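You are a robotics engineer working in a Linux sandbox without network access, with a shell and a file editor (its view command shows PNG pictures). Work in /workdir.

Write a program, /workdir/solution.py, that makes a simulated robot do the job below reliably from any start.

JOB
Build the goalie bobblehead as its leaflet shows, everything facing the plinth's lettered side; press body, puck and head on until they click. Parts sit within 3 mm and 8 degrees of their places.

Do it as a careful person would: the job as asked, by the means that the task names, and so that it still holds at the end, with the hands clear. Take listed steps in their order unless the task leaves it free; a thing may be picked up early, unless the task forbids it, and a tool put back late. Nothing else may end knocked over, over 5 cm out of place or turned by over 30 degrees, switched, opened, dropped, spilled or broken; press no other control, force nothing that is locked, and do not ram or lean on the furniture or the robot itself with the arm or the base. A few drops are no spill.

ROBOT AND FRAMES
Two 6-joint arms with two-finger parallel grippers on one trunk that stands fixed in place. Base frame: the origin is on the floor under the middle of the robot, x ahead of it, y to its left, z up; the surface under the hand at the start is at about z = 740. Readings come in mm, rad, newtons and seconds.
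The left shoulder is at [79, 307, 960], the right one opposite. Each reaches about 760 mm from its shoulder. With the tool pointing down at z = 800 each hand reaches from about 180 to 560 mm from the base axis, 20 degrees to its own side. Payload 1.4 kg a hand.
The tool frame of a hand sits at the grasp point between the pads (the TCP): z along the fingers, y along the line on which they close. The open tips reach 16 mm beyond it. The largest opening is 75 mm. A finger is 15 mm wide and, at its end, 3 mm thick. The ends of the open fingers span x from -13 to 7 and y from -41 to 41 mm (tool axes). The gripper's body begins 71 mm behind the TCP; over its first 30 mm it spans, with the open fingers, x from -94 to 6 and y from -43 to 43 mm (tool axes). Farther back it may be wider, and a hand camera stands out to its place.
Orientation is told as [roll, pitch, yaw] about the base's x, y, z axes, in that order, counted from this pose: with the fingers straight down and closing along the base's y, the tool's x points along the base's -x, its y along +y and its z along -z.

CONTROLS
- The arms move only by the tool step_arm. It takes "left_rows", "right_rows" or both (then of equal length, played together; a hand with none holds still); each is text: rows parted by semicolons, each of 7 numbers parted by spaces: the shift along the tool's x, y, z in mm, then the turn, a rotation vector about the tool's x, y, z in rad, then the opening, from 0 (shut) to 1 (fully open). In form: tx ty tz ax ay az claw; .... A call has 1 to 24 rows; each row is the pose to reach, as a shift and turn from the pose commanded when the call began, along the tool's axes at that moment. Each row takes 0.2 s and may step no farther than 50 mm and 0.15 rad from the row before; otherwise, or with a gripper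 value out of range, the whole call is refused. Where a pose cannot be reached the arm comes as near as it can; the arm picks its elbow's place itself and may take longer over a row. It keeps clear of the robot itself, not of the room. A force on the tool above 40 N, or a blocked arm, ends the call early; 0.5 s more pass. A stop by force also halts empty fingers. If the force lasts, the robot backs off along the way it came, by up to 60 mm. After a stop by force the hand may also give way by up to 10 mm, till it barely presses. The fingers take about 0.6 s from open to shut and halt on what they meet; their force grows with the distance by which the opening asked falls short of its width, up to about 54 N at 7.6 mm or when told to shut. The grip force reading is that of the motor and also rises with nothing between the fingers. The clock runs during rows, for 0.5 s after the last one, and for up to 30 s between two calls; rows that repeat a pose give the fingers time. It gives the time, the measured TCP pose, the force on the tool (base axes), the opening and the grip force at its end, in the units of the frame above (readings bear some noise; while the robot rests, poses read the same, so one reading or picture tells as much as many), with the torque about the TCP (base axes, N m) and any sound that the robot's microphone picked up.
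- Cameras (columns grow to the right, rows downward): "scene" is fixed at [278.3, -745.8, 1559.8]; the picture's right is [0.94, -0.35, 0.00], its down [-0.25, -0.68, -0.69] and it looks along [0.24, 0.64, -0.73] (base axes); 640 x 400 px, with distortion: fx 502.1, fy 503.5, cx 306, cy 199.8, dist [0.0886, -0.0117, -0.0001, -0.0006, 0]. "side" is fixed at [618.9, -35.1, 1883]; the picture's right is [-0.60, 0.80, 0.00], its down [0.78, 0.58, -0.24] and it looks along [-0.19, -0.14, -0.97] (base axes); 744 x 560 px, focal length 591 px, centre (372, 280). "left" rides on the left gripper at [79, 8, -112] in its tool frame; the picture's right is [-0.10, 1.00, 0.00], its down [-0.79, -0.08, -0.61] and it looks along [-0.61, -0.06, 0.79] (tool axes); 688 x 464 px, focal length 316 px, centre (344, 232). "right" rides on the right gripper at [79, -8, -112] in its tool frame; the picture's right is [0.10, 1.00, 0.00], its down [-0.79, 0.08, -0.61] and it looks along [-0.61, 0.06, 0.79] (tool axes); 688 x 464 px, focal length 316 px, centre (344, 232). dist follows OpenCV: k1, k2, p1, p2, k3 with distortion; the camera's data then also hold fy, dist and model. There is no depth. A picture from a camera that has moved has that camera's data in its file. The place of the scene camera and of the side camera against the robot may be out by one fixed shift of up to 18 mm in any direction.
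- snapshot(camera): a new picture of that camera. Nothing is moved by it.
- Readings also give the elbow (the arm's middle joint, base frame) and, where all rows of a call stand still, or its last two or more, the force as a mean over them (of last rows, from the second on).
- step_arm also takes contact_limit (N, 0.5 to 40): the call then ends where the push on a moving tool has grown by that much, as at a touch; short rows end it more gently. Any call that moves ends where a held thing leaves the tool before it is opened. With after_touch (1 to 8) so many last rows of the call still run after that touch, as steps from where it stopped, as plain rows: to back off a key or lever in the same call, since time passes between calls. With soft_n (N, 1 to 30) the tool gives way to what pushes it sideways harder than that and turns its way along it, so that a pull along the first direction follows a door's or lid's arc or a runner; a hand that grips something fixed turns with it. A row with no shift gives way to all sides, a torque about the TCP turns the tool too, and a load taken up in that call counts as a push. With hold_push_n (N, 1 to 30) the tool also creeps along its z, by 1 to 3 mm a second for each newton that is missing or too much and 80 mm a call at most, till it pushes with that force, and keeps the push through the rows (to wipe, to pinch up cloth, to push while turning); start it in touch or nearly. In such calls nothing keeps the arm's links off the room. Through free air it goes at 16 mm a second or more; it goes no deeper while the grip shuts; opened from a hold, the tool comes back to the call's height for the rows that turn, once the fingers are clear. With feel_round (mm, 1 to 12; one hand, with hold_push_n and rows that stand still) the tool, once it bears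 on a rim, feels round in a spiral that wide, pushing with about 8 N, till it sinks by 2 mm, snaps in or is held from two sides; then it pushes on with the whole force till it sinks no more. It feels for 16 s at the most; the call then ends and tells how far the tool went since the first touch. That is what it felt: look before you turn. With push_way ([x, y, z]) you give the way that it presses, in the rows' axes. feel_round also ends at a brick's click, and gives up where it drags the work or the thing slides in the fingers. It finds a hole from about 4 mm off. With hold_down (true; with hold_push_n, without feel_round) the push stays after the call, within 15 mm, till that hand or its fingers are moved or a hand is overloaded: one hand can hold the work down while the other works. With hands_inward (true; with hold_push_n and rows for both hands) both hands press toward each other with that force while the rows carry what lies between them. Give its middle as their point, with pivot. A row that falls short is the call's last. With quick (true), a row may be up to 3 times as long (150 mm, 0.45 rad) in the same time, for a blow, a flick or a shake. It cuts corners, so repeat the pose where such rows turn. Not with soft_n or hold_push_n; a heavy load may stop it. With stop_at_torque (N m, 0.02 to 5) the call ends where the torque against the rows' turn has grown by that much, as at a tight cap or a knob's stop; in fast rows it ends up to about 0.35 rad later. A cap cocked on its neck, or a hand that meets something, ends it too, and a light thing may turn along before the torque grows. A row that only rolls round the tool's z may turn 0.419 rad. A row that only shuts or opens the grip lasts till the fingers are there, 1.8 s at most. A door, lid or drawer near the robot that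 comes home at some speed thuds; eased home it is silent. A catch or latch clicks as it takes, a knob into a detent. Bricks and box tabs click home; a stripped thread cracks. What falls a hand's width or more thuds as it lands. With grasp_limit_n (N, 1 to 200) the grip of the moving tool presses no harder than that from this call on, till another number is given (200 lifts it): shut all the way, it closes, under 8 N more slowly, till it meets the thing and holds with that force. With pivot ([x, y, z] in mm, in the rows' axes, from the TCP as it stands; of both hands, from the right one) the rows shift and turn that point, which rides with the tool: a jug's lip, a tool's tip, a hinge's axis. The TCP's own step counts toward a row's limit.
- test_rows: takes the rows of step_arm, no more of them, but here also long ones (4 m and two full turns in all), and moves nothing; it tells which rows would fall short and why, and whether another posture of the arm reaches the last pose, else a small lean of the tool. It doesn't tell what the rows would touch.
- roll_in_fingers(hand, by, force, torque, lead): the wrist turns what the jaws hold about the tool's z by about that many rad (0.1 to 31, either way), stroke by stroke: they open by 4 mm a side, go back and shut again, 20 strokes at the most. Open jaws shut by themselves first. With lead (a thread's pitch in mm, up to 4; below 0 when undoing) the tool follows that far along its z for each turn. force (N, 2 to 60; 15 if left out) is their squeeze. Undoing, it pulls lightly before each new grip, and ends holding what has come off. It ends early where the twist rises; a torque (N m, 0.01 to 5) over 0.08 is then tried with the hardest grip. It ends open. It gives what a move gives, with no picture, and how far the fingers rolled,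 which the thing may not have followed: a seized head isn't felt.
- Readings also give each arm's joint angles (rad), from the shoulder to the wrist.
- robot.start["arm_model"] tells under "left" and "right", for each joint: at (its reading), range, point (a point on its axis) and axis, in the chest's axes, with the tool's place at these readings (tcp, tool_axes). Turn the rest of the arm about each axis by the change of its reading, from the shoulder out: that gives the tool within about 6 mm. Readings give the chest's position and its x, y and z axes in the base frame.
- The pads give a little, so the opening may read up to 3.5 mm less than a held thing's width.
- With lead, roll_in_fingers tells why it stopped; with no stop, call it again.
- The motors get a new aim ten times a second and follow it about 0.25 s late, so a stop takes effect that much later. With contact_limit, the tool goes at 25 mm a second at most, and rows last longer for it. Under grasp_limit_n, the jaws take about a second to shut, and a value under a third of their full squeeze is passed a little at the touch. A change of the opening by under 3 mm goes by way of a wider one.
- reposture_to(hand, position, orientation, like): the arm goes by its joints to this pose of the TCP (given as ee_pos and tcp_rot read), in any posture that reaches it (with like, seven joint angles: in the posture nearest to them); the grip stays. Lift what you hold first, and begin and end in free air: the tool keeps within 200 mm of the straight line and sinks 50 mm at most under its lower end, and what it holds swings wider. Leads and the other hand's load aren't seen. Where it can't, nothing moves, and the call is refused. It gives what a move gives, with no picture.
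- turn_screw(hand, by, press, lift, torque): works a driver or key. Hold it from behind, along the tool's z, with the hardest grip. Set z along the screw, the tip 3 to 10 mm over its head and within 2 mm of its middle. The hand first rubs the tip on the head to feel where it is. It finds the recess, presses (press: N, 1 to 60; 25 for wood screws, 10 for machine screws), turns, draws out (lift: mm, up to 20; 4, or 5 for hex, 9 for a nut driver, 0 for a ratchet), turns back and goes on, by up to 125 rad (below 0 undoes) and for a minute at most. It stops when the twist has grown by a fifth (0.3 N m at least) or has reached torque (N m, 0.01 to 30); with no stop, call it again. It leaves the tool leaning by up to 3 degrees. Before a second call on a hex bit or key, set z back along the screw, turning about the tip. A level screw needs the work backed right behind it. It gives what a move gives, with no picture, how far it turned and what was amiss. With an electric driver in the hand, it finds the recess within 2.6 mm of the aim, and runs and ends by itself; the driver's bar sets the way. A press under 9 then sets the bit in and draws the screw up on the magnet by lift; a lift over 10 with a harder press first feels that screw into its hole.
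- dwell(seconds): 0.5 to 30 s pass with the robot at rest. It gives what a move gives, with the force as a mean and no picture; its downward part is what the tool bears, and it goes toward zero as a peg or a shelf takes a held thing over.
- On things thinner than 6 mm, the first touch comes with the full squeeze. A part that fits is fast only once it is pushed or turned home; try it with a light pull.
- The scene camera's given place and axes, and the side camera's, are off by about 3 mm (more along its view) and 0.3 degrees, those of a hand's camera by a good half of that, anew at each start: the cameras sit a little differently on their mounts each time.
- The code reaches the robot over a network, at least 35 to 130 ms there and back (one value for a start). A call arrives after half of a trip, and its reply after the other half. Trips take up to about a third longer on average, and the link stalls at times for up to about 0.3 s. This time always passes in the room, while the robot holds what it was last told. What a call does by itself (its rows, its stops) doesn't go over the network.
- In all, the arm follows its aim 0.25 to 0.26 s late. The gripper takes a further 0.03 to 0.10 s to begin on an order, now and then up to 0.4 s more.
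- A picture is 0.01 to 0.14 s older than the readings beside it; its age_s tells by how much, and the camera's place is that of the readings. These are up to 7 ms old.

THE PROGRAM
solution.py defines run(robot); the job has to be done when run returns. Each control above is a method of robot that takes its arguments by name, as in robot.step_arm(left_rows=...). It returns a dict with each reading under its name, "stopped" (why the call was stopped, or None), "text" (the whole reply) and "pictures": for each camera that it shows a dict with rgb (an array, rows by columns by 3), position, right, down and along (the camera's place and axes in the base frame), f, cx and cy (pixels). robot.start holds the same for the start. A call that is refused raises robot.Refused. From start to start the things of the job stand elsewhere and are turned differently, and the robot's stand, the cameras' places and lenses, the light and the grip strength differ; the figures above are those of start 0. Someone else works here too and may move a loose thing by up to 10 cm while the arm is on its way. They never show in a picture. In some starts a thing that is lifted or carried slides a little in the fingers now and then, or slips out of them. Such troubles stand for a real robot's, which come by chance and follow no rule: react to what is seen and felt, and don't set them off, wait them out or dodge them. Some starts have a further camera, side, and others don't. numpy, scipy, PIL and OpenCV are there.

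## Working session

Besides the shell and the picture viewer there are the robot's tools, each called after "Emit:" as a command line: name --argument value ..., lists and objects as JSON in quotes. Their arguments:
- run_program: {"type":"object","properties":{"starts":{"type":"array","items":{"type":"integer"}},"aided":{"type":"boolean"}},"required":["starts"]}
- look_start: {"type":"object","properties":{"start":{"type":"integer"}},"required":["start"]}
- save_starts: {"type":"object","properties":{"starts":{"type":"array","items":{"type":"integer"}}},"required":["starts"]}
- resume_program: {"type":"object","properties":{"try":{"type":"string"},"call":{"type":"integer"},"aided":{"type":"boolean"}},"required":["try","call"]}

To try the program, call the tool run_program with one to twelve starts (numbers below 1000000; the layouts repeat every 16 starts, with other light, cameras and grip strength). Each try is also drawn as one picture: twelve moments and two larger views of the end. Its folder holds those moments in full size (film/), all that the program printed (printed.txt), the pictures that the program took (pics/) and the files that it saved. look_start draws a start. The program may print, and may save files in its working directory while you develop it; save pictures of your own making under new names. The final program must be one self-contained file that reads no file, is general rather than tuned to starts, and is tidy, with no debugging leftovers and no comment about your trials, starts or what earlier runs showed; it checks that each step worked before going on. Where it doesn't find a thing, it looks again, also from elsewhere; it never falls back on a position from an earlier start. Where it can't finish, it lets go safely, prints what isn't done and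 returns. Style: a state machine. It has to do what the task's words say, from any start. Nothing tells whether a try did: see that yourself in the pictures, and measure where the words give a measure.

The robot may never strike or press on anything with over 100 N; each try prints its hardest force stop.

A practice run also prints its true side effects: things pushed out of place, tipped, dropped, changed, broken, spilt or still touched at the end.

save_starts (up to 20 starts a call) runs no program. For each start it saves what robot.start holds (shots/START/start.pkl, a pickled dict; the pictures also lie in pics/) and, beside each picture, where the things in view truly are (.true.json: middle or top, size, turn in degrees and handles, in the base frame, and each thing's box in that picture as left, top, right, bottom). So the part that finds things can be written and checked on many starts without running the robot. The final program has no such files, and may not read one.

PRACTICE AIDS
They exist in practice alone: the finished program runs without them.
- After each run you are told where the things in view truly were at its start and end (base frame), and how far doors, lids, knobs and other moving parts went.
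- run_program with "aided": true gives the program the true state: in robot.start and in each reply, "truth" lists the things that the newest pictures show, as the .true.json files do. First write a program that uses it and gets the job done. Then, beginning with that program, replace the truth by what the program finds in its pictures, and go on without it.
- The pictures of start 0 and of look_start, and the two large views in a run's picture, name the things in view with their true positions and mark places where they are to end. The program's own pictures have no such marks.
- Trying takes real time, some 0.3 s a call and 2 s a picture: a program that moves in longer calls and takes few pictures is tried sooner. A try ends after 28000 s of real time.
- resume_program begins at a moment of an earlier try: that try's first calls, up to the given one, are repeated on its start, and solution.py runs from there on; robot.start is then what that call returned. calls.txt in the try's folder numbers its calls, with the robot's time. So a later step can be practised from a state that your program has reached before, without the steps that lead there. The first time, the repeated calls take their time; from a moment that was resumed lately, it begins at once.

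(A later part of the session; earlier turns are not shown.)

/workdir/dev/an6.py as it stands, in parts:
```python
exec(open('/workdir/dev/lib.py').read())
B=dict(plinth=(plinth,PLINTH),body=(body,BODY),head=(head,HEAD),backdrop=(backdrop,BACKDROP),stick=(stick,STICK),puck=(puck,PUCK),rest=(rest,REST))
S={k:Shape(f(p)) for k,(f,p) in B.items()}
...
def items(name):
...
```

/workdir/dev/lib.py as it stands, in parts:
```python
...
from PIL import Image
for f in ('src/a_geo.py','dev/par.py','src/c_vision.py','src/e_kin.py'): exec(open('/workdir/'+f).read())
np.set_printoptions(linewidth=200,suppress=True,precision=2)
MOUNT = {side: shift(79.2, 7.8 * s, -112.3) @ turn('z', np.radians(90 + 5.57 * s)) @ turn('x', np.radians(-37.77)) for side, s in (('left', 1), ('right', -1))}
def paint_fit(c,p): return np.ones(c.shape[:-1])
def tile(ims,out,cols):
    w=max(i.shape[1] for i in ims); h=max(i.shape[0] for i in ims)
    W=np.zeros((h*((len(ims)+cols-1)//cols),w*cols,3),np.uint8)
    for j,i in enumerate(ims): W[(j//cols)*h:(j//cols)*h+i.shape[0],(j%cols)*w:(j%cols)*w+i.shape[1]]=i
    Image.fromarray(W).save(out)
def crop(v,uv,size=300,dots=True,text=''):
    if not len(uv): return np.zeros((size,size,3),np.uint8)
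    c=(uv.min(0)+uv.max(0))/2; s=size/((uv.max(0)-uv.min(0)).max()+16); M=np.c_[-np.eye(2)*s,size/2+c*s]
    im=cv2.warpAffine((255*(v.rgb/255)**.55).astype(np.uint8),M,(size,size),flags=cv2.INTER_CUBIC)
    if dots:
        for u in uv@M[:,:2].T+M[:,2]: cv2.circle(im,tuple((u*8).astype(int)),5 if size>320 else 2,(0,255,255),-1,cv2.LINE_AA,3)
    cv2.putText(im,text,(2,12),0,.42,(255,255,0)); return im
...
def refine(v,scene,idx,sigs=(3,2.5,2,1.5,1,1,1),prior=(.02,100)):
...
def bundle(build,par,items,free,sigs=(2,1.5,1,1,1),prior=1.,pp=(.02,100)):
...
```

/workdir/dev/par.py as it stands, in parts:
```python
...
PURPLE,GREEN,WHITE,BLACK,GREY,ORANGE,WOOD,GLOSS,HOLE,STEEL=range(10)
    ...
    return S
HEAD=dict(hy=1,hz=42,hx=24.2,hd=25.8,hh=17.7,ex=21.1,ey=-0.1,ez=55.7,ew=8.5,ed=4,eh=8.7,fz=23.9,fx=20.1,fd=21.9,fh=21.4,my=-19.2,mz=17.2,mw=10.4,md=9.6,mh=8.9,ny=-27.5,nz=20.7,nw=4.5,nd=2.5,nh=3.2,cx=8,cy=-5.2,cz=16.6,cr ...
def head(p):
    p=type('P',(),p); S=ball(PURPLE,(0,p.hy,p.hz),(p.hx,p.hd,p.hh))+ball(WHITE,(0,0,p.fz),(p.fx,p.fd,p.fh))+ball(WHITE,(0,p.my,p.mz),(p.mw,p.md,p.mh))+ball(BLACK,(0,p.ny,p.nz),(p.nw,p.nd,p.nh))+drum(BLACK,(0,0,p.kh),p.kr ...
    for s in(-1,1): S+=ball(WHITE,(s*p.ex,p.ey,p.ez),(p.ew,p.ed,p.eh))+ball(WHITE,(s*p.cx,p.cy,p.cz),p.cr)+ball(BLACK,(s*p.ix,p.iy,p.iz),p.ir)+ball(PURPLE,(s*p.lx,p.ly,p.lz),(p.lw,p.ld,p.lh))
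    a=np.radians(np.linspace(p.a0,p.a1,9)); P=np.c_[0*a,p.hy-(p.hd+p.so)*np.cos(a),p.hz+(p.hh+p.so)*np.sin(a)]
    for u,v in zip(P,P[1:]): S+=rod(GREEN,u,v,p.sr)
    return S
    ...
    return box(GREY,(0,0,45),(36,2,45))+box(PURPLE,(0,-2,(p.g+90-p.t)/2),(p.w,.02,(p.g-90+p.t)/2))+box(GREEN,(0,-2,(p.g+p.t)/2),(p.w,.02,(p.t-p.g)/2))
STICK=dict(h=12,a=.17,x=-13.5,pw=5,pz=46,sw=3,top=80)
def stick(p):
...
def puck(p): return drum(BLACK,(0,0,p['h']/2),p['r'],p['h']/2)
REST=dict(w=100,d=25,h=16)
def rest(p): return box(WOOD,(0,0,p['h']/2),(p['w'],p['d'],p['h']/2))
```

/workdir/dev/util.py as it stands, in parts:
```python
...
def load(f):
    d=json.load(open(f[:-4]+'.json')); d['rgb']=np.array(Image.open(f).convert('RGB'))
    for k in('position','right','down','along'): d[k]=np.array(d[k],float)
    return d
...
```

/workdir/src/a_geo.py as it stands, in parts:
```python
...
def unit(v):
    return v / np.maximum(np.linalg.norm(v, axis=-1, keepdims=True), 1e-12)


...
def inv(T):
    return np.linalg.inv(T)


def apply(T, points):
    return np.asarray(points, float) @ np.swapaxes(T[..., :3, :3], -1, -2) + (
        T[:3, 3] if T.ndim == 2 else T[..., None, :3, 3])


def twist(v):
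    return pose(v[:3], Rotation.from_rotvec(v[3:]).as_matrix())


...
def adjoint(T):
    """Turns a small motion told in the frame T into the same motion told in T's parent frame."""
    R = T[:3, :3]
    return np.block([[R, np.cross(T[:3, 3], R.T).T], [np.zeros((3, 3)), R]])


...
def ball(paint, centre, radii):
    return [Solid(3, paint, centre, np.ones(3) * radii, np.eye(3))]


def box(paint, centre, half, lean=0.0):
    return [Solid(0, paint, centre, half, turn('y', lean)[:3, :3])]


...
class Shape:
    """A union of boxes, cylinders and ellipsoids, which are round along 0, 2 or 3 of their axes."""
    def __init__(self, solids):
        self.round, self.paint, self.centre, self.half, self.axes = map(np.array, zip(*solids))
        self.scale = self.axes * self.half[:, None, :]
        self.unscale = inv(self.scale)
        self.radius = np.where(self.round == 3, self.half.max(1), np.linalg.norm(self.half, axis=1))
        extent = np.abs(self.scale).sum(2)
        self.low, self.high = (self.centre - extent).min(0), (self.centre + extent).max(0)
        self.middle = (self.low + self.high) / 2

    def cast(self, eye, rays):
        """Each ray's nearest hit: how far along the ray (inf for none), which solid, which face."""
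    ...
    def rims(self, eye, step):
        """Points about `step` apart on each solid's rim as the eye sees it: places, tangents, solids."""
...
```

```bash
cd /workdir; cat > src/c_vision.py <<'E'

# ---------------------------------------------------------------- pictures

# Each paint is a blend of two Gaussians: mean and spread of warmth, purpleness and log brightness,
# all measured against the table. The last two rows are for the table and for everything else.
COLOURS = np.array([
    [(-.16, .24, -.6, .17, .10, .6), (-.32, .51, -.7, .12, .22, .5)],
    [(0.0, -.32, .1, .18, .14, .45), (.50, -.74, -.3, .25, .20, .4)],
    [(-.10, -.01, -.1, .10, .04, .4), (-.28, -.02, .6, .08, .03, .4)],
    [(-.35, .03, -.6, .09, .05, .55), (-.04, .08, -1.5, .18, .08, .6)],
    [(-.18, 0.0, -.3, .10, .03, .4), (-.36, -.01, .3, .09, .04, .4)],
    [(.33, -.05, -.3, .13, .04, .35), (.58, -.12, -.6, .13, .05, .4)],
    [(.35, -.09, -.2, .14, .04, .45), (.15, -.05, .2, .10, .03, .3)],
    [(0.0, .17, -1.5, .18, .09, .5), (-.36, .08, -.2, .08, .08, .7)],
    [(-.38, .04, -.6, .07, .05, .8), (-.33, .17, -1.7, .12, .10, .7)],
    [(-.24, -.01, .3, .13, .03, .5), (-.24, .07, -.7, .12, .07, .6)],
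    [(.02, 0.0, 0.0, .08, .025, .2), (.05, 0.0, -.2, .14, .035, .5)],
    [(-.25, -.02, .5, .14, .04, .5), (-.10, 0.0, -.4, .35, .25, .9)]], np.float32)
FINGER_HULLS = np.array([
    [(7, 0, 16), (7, 3, 16), (-2, 0, 16), (-14, 0, 1), (-55, 1, -35), (7, 26, -48), (3, 27, -70), (3, 1, -70)],
    [(-55, 1, -35), (-94, 1, -44), (-94, 1, -70), (3, 1, -70), (3, 27, -70), (3, 27, -58), (3, 1, -58), (-55, 20, -50)]])
PALM_HULL = np.array(list(itertools.product((6, -94), (-46, 46), (-56, -120))))
Outline = namedtuple('Outline', 'points uv normal paints')


def sample(image, uv):
    uv = np.asarray(uv, np.float32)
    return cv2.remap(image, uv[..., 0], uv[..., 1], cv2.INTER_LINEAR, borderMode=cv2.BORDER_REPLICATE)


def blur(image, sigma):
    return cv2.GaussianBlur(image, (0, 0), sigma)


def contrast(a, b):
    """The step between two colours, with a change of hue counting threefold, and that per brightness."""
    mean, step = (a + b) / 2, b - a
    along = (step * unit(mean + 5)).sum(-1)
    size = np.sqrt(np.maximum(9 * (step ** 2).sum(-1) - 8 * along ** 2, 0))
    return size, size / (mean.mean(-1) + 12)


def paint_odds(colour):
    """For each paint, the chance that a pixel shows it and not the background; last, that it is the table."""
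    mean, spread = COLOURS[..., :3].reshape(-1, 3), COLOURS[..., 3:].reshape(-1, 3)
    square = colour ** 2 @ spread.T ** -2 - 2 * colour @ (mean / spread ** 2).T + ((mean / spread) ** 2).sum(1)
    density = np.exp(-0.5 * np.minimum(square, 60)) / spread.prod(1)
    density = density[..., ::2] + density[..., 1::2]
    table, other = 0.7 * density[..., -2:-1], 0.3 * density[..., -1:] + 0.01
    return np.concatenate([density[..., :-2] / (density[..., :-2] + table + other), table / (table + other)], -1)


class View:
    """A picture, its colours measured against the table's, and where the hand is not in the way."""

    def __init__(self, picture, table_tint=None):
        self.rgb = picture['rgb'].astype(np.float32)
        self.f, self.centre = picture['f'], np.array([picture['cx'], picture['cy']]) - 0.5
        self.clear = np.ones(self.rgb.shape[:2], np.float32)
        colour = np.log(blur(self.rgb, 0.8) + 3) @ np.float32([[.57, .82, .333], [.25, -1.39, .333], [-.82, .57, .333]])
        tint = colour[::4, ::4, :2].reshape(-1, 2)
        self.tint, spread = ((0.6, 0.09), 0.25) if table_tint is None else (table_tint, 0.1)
        for spread in (spread, 0.12, 0.08):
            weight = np.exp(-0.5 * ((tint - self.tint) ** 2).sum(1) / spread ** 2)
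            self.tint = (weight @ tint + 300 * np.array(self.tint)) / (weight.sum() + 300)
        colour[..., :2] -= self.tint
        wood = np.exp(-0.5 * (colour[::8, ::8, :2] ** 2).sum(-1) / 0.08 ** 2) + 1e-4
        colour[..., 2] -= cv2.resize(blur(wood * colour[::8, ::8, 2], 8) / blur(wood, 8), self.size)
        self.colour = colour

    @property
    def size(self):
        return self.rgb.shape[1::-1]

    def pixels(self, step=1):
        return np.dstack(np.meshgrid(*(np.arange(0, n, step) for n in self.size)))

    def project(self, points):
        return points[..., :2] / np.maximum(points[..., 2:], 1) * self.f + self.centre

    def rays(self, uv):
        return np.c_[(uv - self.centre) / self.f, np.ones(len(uv))]

    def shows(self, uv):
        inside = ((uv >= 2) & (uv < np.array(self.size) - 3)).all(-1)
        x, y = (uv * inside[..., None]).round().astype(int).T
        return inside & (self.clear[y, x].T > 0.5)

    def hide_hand(self, mount, opening):
        fingers = [(hull + [0, opening / 2, 0]) * [1, side, 1] for hull in FINGER_HULLS for side in (-1, 1)]
        for hull in [PALM_HULL, *fingers]:
            corners = self.project(apply(inv(mount), hull)).round().astype(np.int32)
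            cv2.fillConvexPoly(self.clear, cv2.convexHull(corners), 0)
        self.clear = cv2.erode(self.clear, np.ones((5, 5), np.uint8))

    def window(self, middle, half, zoom):
        """The square round a pixel, made smaller by the factor zoom."""
        part, n = copy.copy(self), int(half / zoom) + 1
        part.f, part.centre = self.f / zoom, (self.centre - middle) / zoom + n
        to_part = np.c_[np.eye(2) / zoom, n - middle / zoom]
        for name, soften, border in (('rgb', 0.6, 1), ('colour', 0.3, 1), ('clear', 0.01, 0)):
            image = blur(getattr(self, name), soften * zoom)
            setattr(part, name, cv2.warpAffine(image, to_part, (2 * n + 1, 2 * n + 1), borderMode=border))
        return part


def cast(scene, rays):
    """Nearest hits of a camera's rays in a list of (shape, pose): depth, which shape, solid, face, paint."""
    depth, hits = np.full(len(rays), np.inf), np.full((4, len(rays)), -1)
    for i, (shape, T) in enumerate(scene):
        d, solid, face = shape.cast(-T[:3, 3] @ T[:3, :3], rays @ T[:3, :3])
        k = d < depth
        depth[k], hits[:, k] = d[k], np.array([np.full(len(d), i), solid, face, shape.paint[solid]])[:, k]
    return depth, *hits


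def normals(view, T, points, tangent):
    return unit(view.project(apply(T, points + 0.01 * tangent)) - view.project(apply(T, points)))[:, ::-1] * [1, -1]


def outline(view, scene, index, spacing=2.5):
    """The visible edges of one shape of a scene, with the paints on their two sides (-1: unknown)."""
    shape, T = scene[index]
    eye = inv(T)[:3, 3]
    points, tangent, solid = shape.rims(eye, spacing * np.linalg.norm(eye - shape.middle) / view.f)
    seen = apply(T, points)
    uv, normal = view.project(seen), normals(view, T, points, tangent)
    k = np.flatnonzero(view.shows(uv) & (seen[:, 2] > 20))
    k = k[cast(scene, view.rays(uv[k]))[0] > seen[k, 2] - 0.4]
    sides = view.rays(np.r_[uv[k] - 0.7 * normal[k], uv[k] + 0.7 * normal[k]])
    _, owner, hit, face, paint = (a.reshape(2, -1) for a in cast(scene, sides))
    own = (owner == index) & (hit == solid[k])
    keep = own.any(0) & ((paint[0] != paint[1]) | (owner[0] != owner[1]) | (own.all(0) & (face[0] != face[1])))
    k = k[keep]
    return Outline(points[k], uv[k], normal[k], paint[:, keep].T)


def match(view, edges, sigma):
    """How far along its normal each edge lies in the picture, and how well it shows (0 to 1)."""
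    t = np.arange(-int(2.5 * sigma) - 3, int(2.5 * sigma) + 3.1, 0.5)
    uv = edges.uv[:, None] + t[:, None] * edges.normal[:, None]
    rgb, odds = sample(view.rgb, uv), paint_odds(sample(view.colour, uv))
    strength, size = contrast(rgb[:, :-4], rgb[:, 4:])[1], contrast(rgb[:, :-4] ** 1.5, rgb[:, 4:] ** 1.5)[0]
    left, mid, right, t, each = size[:, :-2], size[:, 1:-1], size[:, 2:], t[3:-3], np.arange(len(uv))
    merit = ((mid >= left) & (mid > right)) * (strength / (strength + 0.2))[:, 1:-1]
    first, second = (odds[each, :, paint] * (paint >= 0)[:, None] for paint in edges.paints.T)
    change = (first - second)[:, :-6] - (first - second)[:, 6:]
    best = each, (merit * np.exp(1.5 * change.clip(-1, 1) - 0.5 * (t / sigma) ** 2)).argmax(1)
    vertex = (left - right)[best] / (2 * (left - 2 * mid + right)[best] - 1e-6)
    return t[best[1]] + 0.5 * np.clip(vertex, -0.5, 0.5), merit[best]


def pixel_jacobian(view, T, points, normal):
    """How edge points move along their normals in the picture when their shape moves in its own axes."""
    seen, normal = apply(T, points), np.broadcast_to(normal, (len(points), 2))
    pull = np.c_[normal, -(normal * seen[:, :2] / seen[:, 2:]).sum(1)] * view.f / seen[:, 2:] @ T[:3, :3]
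    return np.c_[pull, np.cross(points, pull)]


class Finder:
    """Searches the piece of a picture where a group of shapes may be, by colours and edges together."""
    PAINTS = len(COLOURS) - 1

    def __init__(self, view, group, spread, others=()):
        self.spread, self.random = spread + 1e-8 * np.eye(6), np.random.default_rng(0)
        points = np.vstack([apply(T, shape.corners) for shape, T in group])
        uv = view.project(points).clip(-40, np.array(view.size) + 40)
        centre, radius = (uv.min(0) + uv.max(0)) / 2, np.ptp(uv, axis=0).max() / 2
        J = self.flow(view, group[0][1], points.mean(0, keepdims=True))[0]
        doubt = min(np.sqrt(np.diag(J @ spread @ J.T).max()), 150)
        zoom = max(1, radius / 55, doubt / 25)
        self.view = view.window(centre, radius + 3 * doubt + 8 * zoom, zoom)
        pixels = self.view.pixels()
        hidden = cast(others, self.view.rays(pixels.reshape(-1, 2)))[0] < points[:, 2].mean()
        self.clear = self.view.clear * ~hidden.reshape(pixels.shape[:2])
        self.view.clear = np.ones_like(self.clear)
        steps = [1.3 * np.array([np.cos(a), np.sin(a)]) for a in np.arange(8) * np.pi / 8]
        edge = np.dstack([contrast(*(sample(self.view.rgb, pixels + s * step) for s in (-1, 1)))[1] for step in steps])
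        edge = edge / (edge + 0.25)
        cues = np.dstack([2 * paint_odds(self.view.colour) - 1, 2 * edge - 1.4 * np.roll(edge, 4, axis=2) - 0.2])
        self.cues = [blur(cues * self.clear[..., None], sigma) for sigma in (2.2, 1.2, 0.7, 0.3)]

    @staticmethod
    def flow(view, T, points):
        return np.stack([pixel_jacobian(view, T, apply(inv(T), points), axis) for axis in np.eye(2)], 1)

    def template(self, group):
        """The cues that the group should show, as rows of point, pixel, cue and weight."""
        edges = [outline(self.view, group, i) for i in range(len(group))]
        points = np.vstack([apply(T, e.points) for (_, T), e in zip(group, edges)])
        _, uv, normal, paints = map(np.concatenate, zip(*edges))
        way = (np.arctan2(normal[:, 1], normal[:, 0]) * 8 / np.pi).round() % 8
        outward = normal * np.where(paints[:, :1] < 0, -2.5, 2.5)
        pixels = self.random.uniform(uv.min(0), uv.max(0), (700, 2)) if len(uv) else uv
        depth, *_, paint = cast(group, self.view.rays(pixels))
        kinds = ((np.c_[points, uv, self.PAINTS + way], 0.5),
                 (np.c_[points, uv + outward, paints.max(1)][paints.min(1) < 0], -0.2),
                 (np.c_[self.view.rays(pixels) * depth.clip(0, 1e4)[:, None], pixels, paint][paint >= 0], 0.3))
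        kinds = [(self.random.permutation(rows)[:160], weight) for rows, weight in kinds]
        return np.vstack([np.c_[rows, np.full(len(rows), weight / max(len(rows), 8))] for rows, weight in kinds])

    def search(self, group, draws=2000):
        """Shifts the group within its doubt. Returns the best score, the first shape's pose, the share in view."""
        rows, T = self.template(group), group[0][1]
        if len(rows) < 20:
            return 0.0, T, 0.0
        root = np.linalg.cholesky(self.spread)
        flow = (self.flow(self.view, T, rows[:, :3]) @ root).reshape(-1, 6)
        z = 1.3 * self.random.standard_normal((draws, 6))
        for cues, reach in zip(self.cues, (2.0, 1.0, 0.5, 0.5)):
            uv = rows[:, 3:5] + (z @ flow.T).reshape(len(z), -1, 2)
            x, y = (uv + 0.5).clip(0, len(cues) - 1).astype(int).transpose(2, 0, 1)
            score = cues[y, x, rows[:, 5].astype(int)] @ rows[:, 6] - 0.002 * (z ** 2).sum(1)
            order = np.argsort(-score)[:int(10 * reach)]
            best, jitter = z[order[0]], np.linalg.cholesky(inv(np.eye(6) + flow.T @ flow / len(rows) / reach ** 2))
            z = np.r_[z[order], self.random.choice(z[order], draws // 3) + self.random.normal(size=(draws // 3, 6)) @ jitter.T]
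        return score.max(), T @ twist(root @ best), self.clear[y[order[0]], x[order[0]]].mean()

E
python3 - <<'E'
s=open('/workdir/src/a_geo.py').read()
s=s.replace("        self.middle = (self.low + self.high) / 2\n","        self.middle = (self.low + self.high) / 2\n        self.corners = np.array(list(itertools.product(*zip(self.low, self.high))))\n")
open('/workdir/src/a_geo.py','w').write(s)
s=open('/workdir/dev/lib.py').read()
s=s.replace("def paint_fit(c,p): return np.ones(c.shape[:-1])\n","")
open('/workdir/dev/lib.py','w').write(s)
s=open('/workdir/dev/an6.py').read()
s+='''
def lock2(it,sig=(7,7,7,.03,.03,.05)):
    v=it['v']; sc=it['scene']
    for k in(1,.4):
        F=Finder(v,sc,np.diag(np.array(sig)*k)**2); it['score'],T,it['share']=F.search(sc); M=T@inv(sc[0][1]); sc=[(s,M@t) for s,t in sc]
    it['scene'],it['fit'],_=refine(v,sc,list(range(len(sc))),(2.5,2,1.5,1,1),(.02,3000))
def show(its,out,cols=7,size=270,dots=True):
    tile([crop(it['v'],outline(it['v'],it['scene'],0).uv,size,dots,text='%d %.2f %.2f %.2f'%(k,it.get('fit',0),it.get('score',0),it.get('share',0))) for k,it in enumerate(its)],out,cols)
'''
open('/workdir/dev/an6.py','w').write(s)
E
cat > /tmp/a.py <<'E'
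exec(open('/workdir/dev/an6.py').read())
p=pickle.load(open('/tmp/head.pkl','rb'))
Z=('hz','ez','fz','mz','nz','cz','iz','b0','lz')
def rescale(p,say=0):
    k=(56+53)/(2*(p['ex']+p['ew'])+p['hy']+p['hd']+.5-p['ny']+p['nd']); top=p['ez']+p['eh']; print('k',k,top)
    return {n:(v if n in('a0','a1') else 64-(top-v)*k if n in Z else v*k) for n,v in p.items()}
p=rescale(p); p.update(kr=13,kh=3.5,sr=1,so=.8)
S['head']=Shape(head(p))
its=items('head'); t=time.time()
for it in its: lock2(it)
print(time.time()-t)
for _ in range(3):
    p=bundle(head,p,its,[k for k in HEAD if k not in('a0','a1','sr')],sigs=(3,2,1.5,1,1),prior=1.,pp=(.02,1000)); rescale(p)
show(its,'/tmp/o.png',5,380)
pickle.dump(p,open('/tmp/head2.pkl','wb'))
E
time python3 /tmp/a.py
```

```text
k 0.9375323407748468 63.801970282396184
1.4343593120574951
median res 0.407 fit 0.673
hy=0.40,hz=43.76,hx=23.31,hd=25.03,hh=16.30,ex=20.47,ey=-0.70,ez=55.69,ew=8.16,ed=3.61,eh=8.34,fz=26.85,fx=19.20,fd=19.10,fh=21.85,my=-17.74,mz=18.35,mw=9.98,md=9.99,mh=9.68,ny=-26.37,nz=20.85,nw=4.78,nd=2.78,nh=3.51,cx=6.17,cy=-4.05,cz=18.21,cr=14.54,ix=8.52,iy=-18.63,iz=30.32,ir=1.79,so=1.33,kr=13.48,kh=2.99,by=3.52,br=18.90,b0=22.36,lx=21.53,ly=-3.60,lz=36.37,lw=1.64,ld=5.87,lh=5.60
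k 0.9701677198519966 64.03646162836685
median res 0.394 fit 0.676
hy=0.33,hz=43.75,hx=23.51,hd=25.11,hh=16.32,ex=20.54,ey=-0.85,ez=55.74,ew=8.26,ed=3.62,eh=8.33,fz=26.84,fx=19.27,fd=19.03,fh=22.00,my=-17.55,mz=18.19,mw=9.98,md=10.25,mh=9.83,ny=-26.54,nz=20.55,nw=4.66,nd=2.64,nh=3.44,cx=6.24,cy=-4.04,cz=18.03,cr=14.48,ix=8.92,iy=-19.03,iz=29.75,ir=1.50,so=1.48,kr=13.59,kh=3.02,by=3.48,br=18.99,b0=22.35,lx=21.64,ly=-3.86,lz=36.31,lw=1.56,ld=5.64,lh=5.60
k 0.966992171094313 64.06679450491728
median res 0.4 fit 0.676
hy=0.31,hz=43.76,hx=23.44,hd=25.06,hh=16.34,ex=20.52,ey=-0.90,ez=55.78,ew=8.22,ed=3.59,eh=8.33,fz=27.14,fx=19.49,fd=19.12,fh=22.29,my=-17.35,mz=18.02,mw=10.00,md=10.45,mh=9.57,ny=-26.69,nz=20.15,nw=4.61,nd=2.48,nh=2.68,cx=6.18,cy=-4.04,cz=18.04,cr=14.49,ix=8.95,iy=-19.05,iz=29.86,ir=1.53,so=1.49,kr=13.60,kh=3.03,by=3.51,br=18.92,b0=22.37,lx=21.65,ly=-3.86,lz=36.55,lw=1.57,ld=5.75,lh=5.72
k 0.9686897697732522 64.11037080047777
real	0m4.665s
user	0m7.690s
sys	0m0.172s
```

View /tmp/o.png

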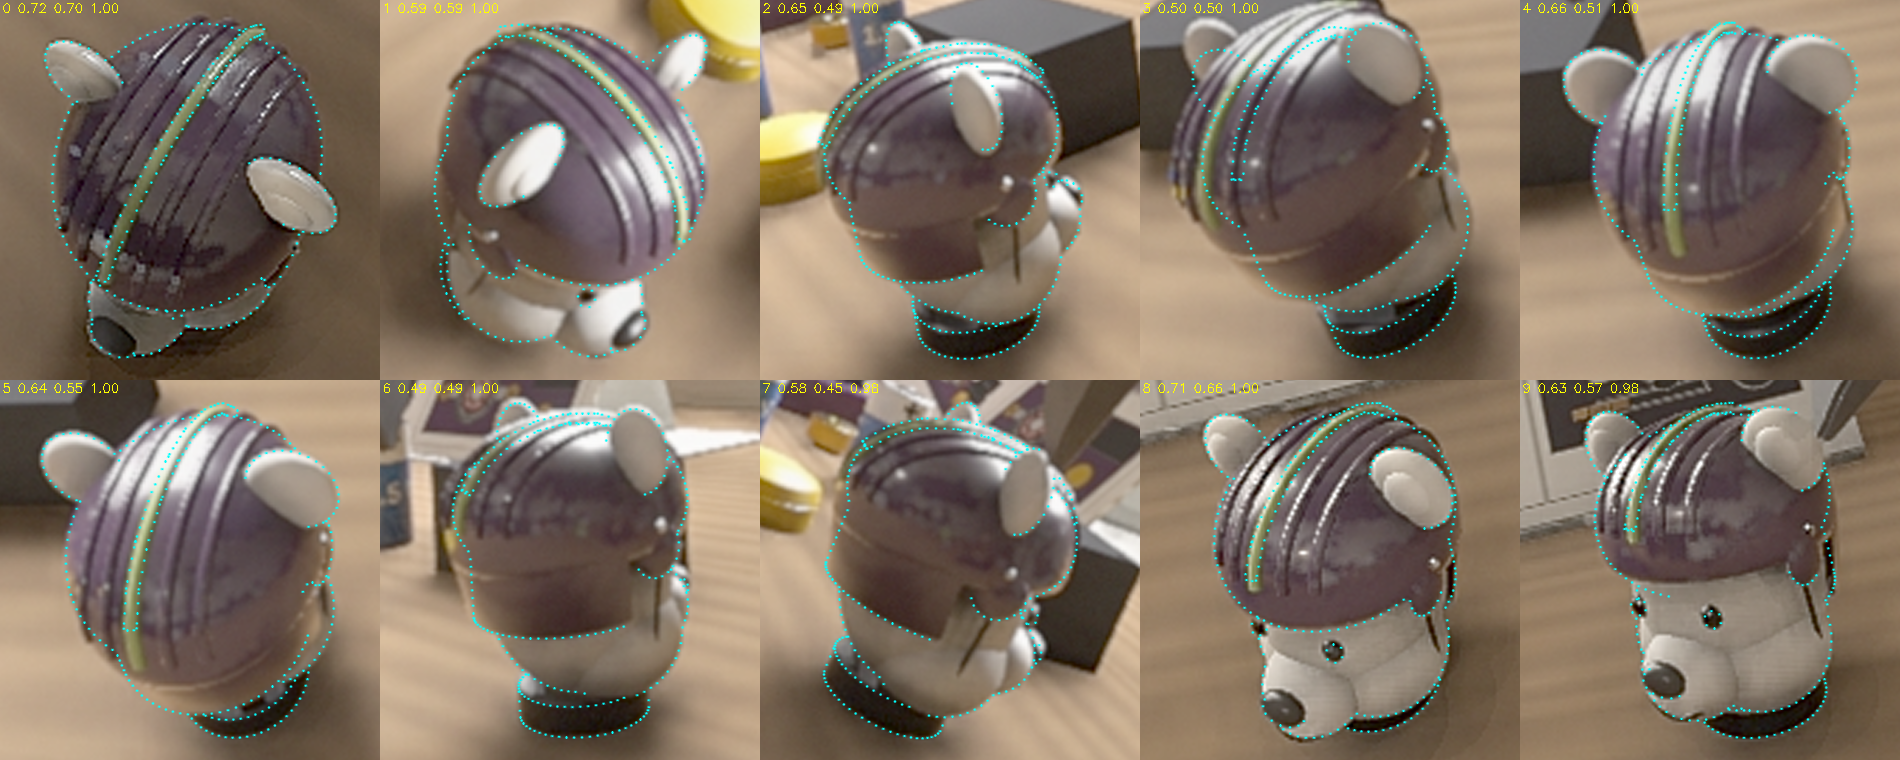

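```bash
cd /workdir; python3 - <<'E'
import pickle,re
p=pickle.load(open('/tmp/head2.pkl','rb')); p.update(a0=22,a1=178,so=.8,sy=.8,sz=43.5,sd=26,sh=17.5,qy=5,qz=37,qx=20.5,qd=20.5,qh=15,sr=1.1); p.pop('so')
s=open('dev/par.py').read()
s=re.sub(r'HEAD=dict\(.*\)\n','HEAD=dict('+','.join('%s=%.2f'%kv for kv in p.items())+')\n',s)
s=s.replace("p.hy-(p.hd+p.so)*np.cos(a),p.hz+(p.hh+p.so)*np.sin(a)","p.sy-p.sd*np.cos(a),p.sz+p.sh*np.sin(a)").replace("(0,p.by,40),p.br)","(0,p.by,40),p.br)+ball(PURPLE,(0,p.qy,p.qz),(p.qx,p.qd,p.qh))")
s=s.replace("REST=dict(w=100,d=25,h=16)","REST=dict(w=100,d=25,h=16,bx=47.5,bw=37,bd=2.5,sx=-50.5,sw=21,sd=2.5)").replace("p['h']/2))\n","p['h']/2))+box(HOLE,(p['bx'],0,16),(p['bw'],p['bd'],.02))+box(HOLE,(p['sx'],0,16),(p['sw'],p['sd'],.02))\n")
s=s.replace("STICK=dict(h=12,a=.17,x=-13.5,pw=5,pz=46,sw=3,top=80)","STICK=dict(h=12,a=.19,x=-14.5,pw=5,pz=44,sw=3,top=80)")
open('dev/par.py','w').write(s)
s=open('dev/lib.py').read()
s+='''
def save(name,p):
    import re
    s=open('/workdir/dev/par.py').read(); open('/workdir/dev/par.py','w').write(re.sub(r'(?m)^%s=dict\\(.*\\)$'%name,name+'=dict('+','.join('%s=%.3f'%kv for kv in p.items())+')',s))
'''
open('dev/lib.py','w').write(s)
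E
cat > /tmp/a.py <<'E'
exec(open('/workdir/dev/an6.py').read())
its=items('head'); p=HEAD
for _ in range(3):
    for it in its: lock2(it,(4,4,4,.03,.03,.06))
    p=bundle(head,p,its,[k for k in HEAD if k not in('a0','a1','sr')],sigs=(3,2,1.5,1,1),prior=1.,pp=(.02,1000))
save('HEAD',p); A=its
its=items('stick'); p=STICK
for _ in range(2):
    for it in its: lock2(it,(6,6,6,.02,.02,.03))
    p=bundle(stick,p,its,['h','a','x','pw','pz','sw','top'],sigs=(3,2,1.5,1,1),prior=1.,pp=(.02,3000))
save('STICK',p)
show(A+its,'/tmp/o.png',6,310)
E
time python3 /tmp/a.py | tail -6
```

```text
median res 0.302 fit 0.753
hy=1.20,hz=43.49,hx=22.91,hd=25.58,hh=17.56,ex=20.48,ey=-0.54,ez=55.52,ew=8.25,ed=3.60,eh=8.37,fz=29.01,fx=20.36,fd=19.63,fh=24.32,my=-16.71,mz=17.35,mw=10.21,md=10.63,mh=8.73,ny=-26.31,nz=19.94,nw=4.49,nd=2.68,nh=2.45,cx=6.73,cy=-3.89,cz=17.83,cr=13.99,ix=8.29,iy=-18.04,iz=29.38,ir=1.77,kr=13.49,kh=2.94,by=3.35,br=19.13,b0=22.28,lx=21.72,ly=-3.59,lz=35.96,lw=1.40,ld=5.63,lh=5.18,sy=0.18,sz=40.88,sd=27.31,sh=20.56,qy=4.52,qz=38.36,qx=22.09,qd=21.87,qh=13.39
median res 0.318 fit 0.815
h=11.63,a=0.22,x=-15.00,pw=4.88,pz=44.03,sw=2.95,top=80.15
median res 0.324 fit 0.801
h=11.30,a=0.23,x=-15.35,pw=4.92,pz=43.92,sw=2.98,top=80.33
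real	0m12.880s
user	0m22.547s
sys	0m0.443s
```

View /tmp/o.png

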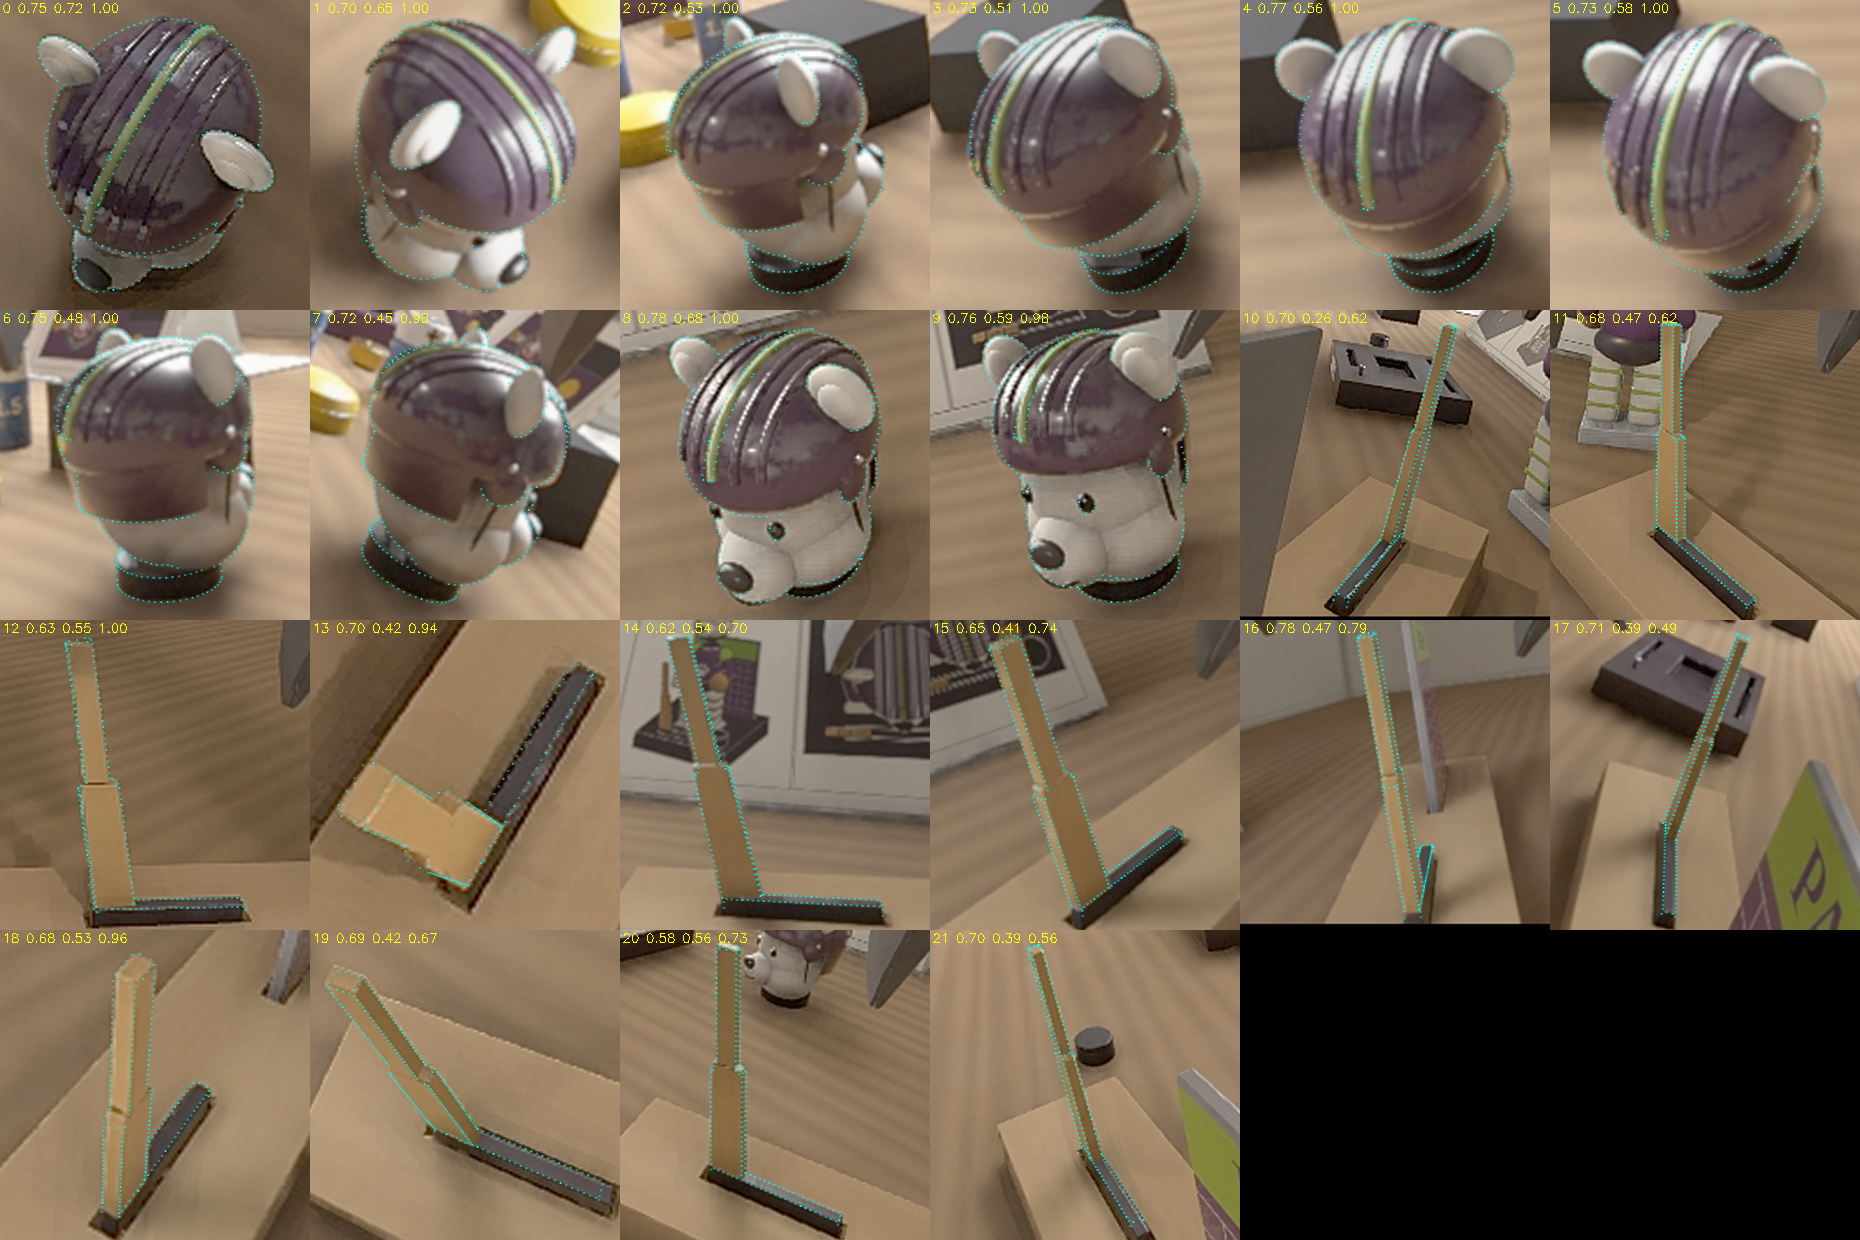

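```bash
cd /workdir; cat > /tmp/a.py <<'E'
exec(open('/workdir/dev/lib.py').read())
p=dict(STICK); p.update(a=.19,x=-15,h=12,pw=4.9,pz=44,sw=3,top=80); save('STICK',p)
ims=[]
for side in('left','right'):
    A=[pickle.load(open(f'/workdir/shots/{i}/start.pkl','rb'))['pictures'][side] for i in range(16)]
    print([a['f'] for a in A])
    for a in A[:2]:
        v=View(a); s=2.2; M=np.array([[-s,0,s*560],[0,-s,s*464]]); im=cv2.warpAffine((255*(v.rgb/255)**.5).astype(np.uint8),M,(950,680),flags=cv2.INTER_CUBIC)
        for sg in(-1,1):
            for P in FINGER_HULLS[0]:
                u=v.project(apply(inv(MOUNT[side]),(P+[0,37.5,0])*[1,sg,1]))@M[:,:2].T+M[:,2]; cv2.circle(im,tuple(u.astype(int)),3,(0,255,255),-1)
                if sg>0: cv2.putText(im,str(tuple(P.tolist())),tuple(u.astype(int)),0,.4,(255,255,0))
        ims.append(im)
tile(ims,'/tmp/o.png',2)
E
time python3 /tmp/a.py | tail -6
```

```text
[316.1, 316.1, 316.1, 316.1, 316.1, 316.1, 316.1, 316.1, 316.1, 316.1, 316.1, 316.1, 316.1, 316.1, 316.1, 316.1]
[316.1, 316.1, 316.1, 316.1, 316.1, 316.1, 316.1, 316.1, 316.1, 316.1, 316.1, 316.1, 316.1, 316.1, 316.1, 316.1]
real	0m1.884s
user	0m1.919s
sys	0m0.124s
```

View /tmp/o.png

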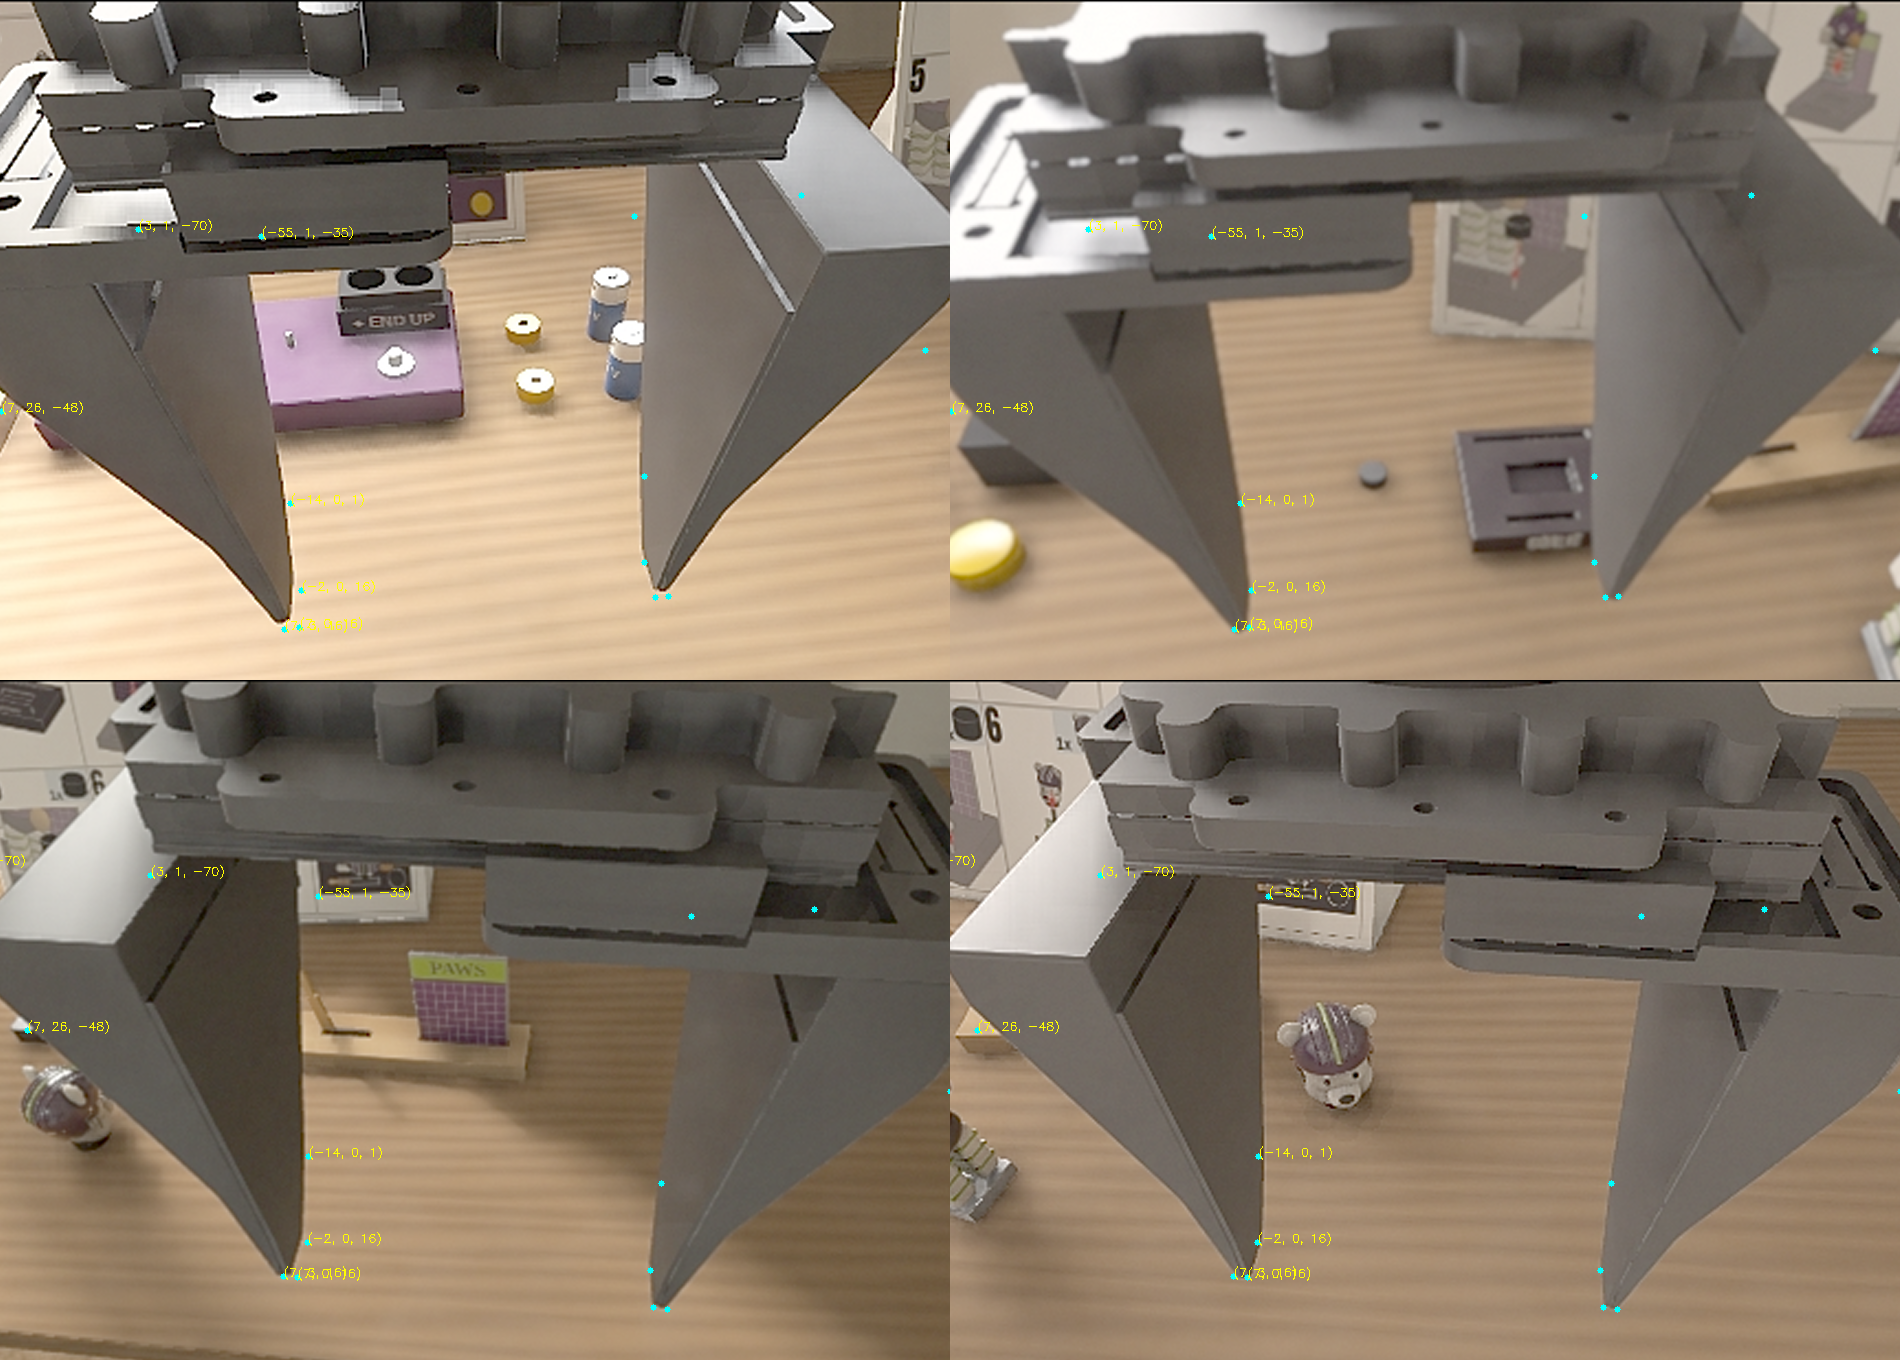

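```bash
cd /workdir; cat > /tmp/a.py <<'E'
exec(open('/workdir/dev/lib.py').read())
RIM=np.array([(-42,2.,-24),(-14,.5,1),(-2,.5,16),(7,1.3,16),(7,2.6,16),(7,7,-4),(7,19,-42)],float)
def edges(v,T,RIM):
    P=[];Tn=[];Wt=[];pa=[]
    for sg in(-1,1):
        for k,n in enumerate((20,14,5,1,14,24)):
            t=((np.arange(n)+.5)/n)[:,None]; a,b=(RIM[k:k+2]+[0,37.5,0])*[1,sg,1]; P.append(a+t*(b-a)); Tn.append(np.tile(unit(b-a),(n,1))); w=np.zeros((n,7)); w[:,k]=(1-t[:,0])*sg; w[:,k+1]=t[:,0]*sg; Wt.append(w); pa.append(np.tile([BLACK,-1][::sg],(n,1)))
    P,Tn,Wt,pa=map(np.vstack,(P,Tn,Wt,pa)); return Outline(P,v.project(apply(T,P)),normals(v,T,P,Tn),pa),Wt
V=[(side,View(pickle.load(open(f'/workdir/shots/{i}/start.pkl','rb'))['pictures'][side])) for side in('left','right') for i in range(16)]
X=np.zeros((32,6)); pr=np.diag(np.array([1.3]*3+[.003]*3)**-2.)
for sig in(4,4,3,3,2,2,1.5,1,1,1):
    H=np.eye(9)*.3; b=np.zeros(9); keep=[]; R=[]
    for (side,v),x in zip(V,X):
        T=inv(MOUNT[side]@twist(x)); e,Wt=edges(v,T,RIM); d,w=match(v,e,sig); Jt=pixel_jacobian(v,T,e.points,e.normal); J=-Jt@adjoint(inv(T)); G=np.c_[Wt*Jt[:,1:2],np.abs(Wt[:,5])*Jt[:,2],np.abs(Wt[:,2:5]).sum(1)*Jt[:,2]]
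        W=w/(1+(d/sig)**2); A=inv(J.T@(W[:,None]*J)+pr); B=J.T@(W[:,None]*G); c=J.T@(W*d)-pr@x; H+=G.T@(W[:,None]*G)-B.T@A@B; b+=G.T@(W*d)-B.T@A@c; keep.append((A,B,c)); R.append(np.abs(d))
    y=np.linalg.solve(H,b); RIM[:,1]+=y[:7]; RIM[5,2]+=y[7]; RIM[2:5,2]+=y[8]
    X+=np.array([A@(c-B@y) for A,B,c in keep])
print(RIM); print(np.median(R,1),np.mean(np.array(R)<.7,1)); print(X[:16].mean(0)*[1,1,1,1e3,1e3,1e3],X[16:].mean(0)*[1,1,1,1e3,1e3,1e3],X.std(0)*[1,1,1,1e3,1e3,1e3])
tile([crop(v,edges(v,inv(MOUNT[s]@twist(x)),RIM)[0].uv,620)[120:500] for (s,v),x in list(zip(V,X))[2::6]],'/tmp/o.png',3)
E
time python3 /tmp/a.py
```

```text
[[-42.     2.01 -24.  ]
 [-14.    -0.64   1.  ]
 [ -2.    -0.48  14.06]
 [  7.    -0.13  14.06]
 [  7.     2.45  14.06]
 [  7.     7.22 -12.43]
 [  7.    19.62 -42.  ]]
[0.11 0.19 0.13 0.13 0.15 0.09 0.13 0.13 0.09 0.08 0.14 0.19 0.13 0.14 0.33 0.09 0.13 0.08 0.47 0.11 0.16 0.18 0.16 0.24 0.21 0.1  0.17 0.3  0.25 0.16 0.17 0.13] [1.   0.96 0.98 0.95 0.9  0.98 0.99 0.94 1.   0.97 0.91 0.94 0.99 0.94 0.71 0.95 0.98 0.99 0.66 1.   0.98 0.92 0.95 0.94 0.93 0.99 0.96 0.85 0.91 0.97 0.98 0.96]
[ 0.03 -0.42 -0.25  0.09 -0.55 -1.14] [-0.01  0.16  0.4   0.15 -0.74  0.37] [1.16 1.06 2.16 1.05 1.06 1.66]
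real	0m2.344s
user	0m2.198s
sys	0m0.232s
```

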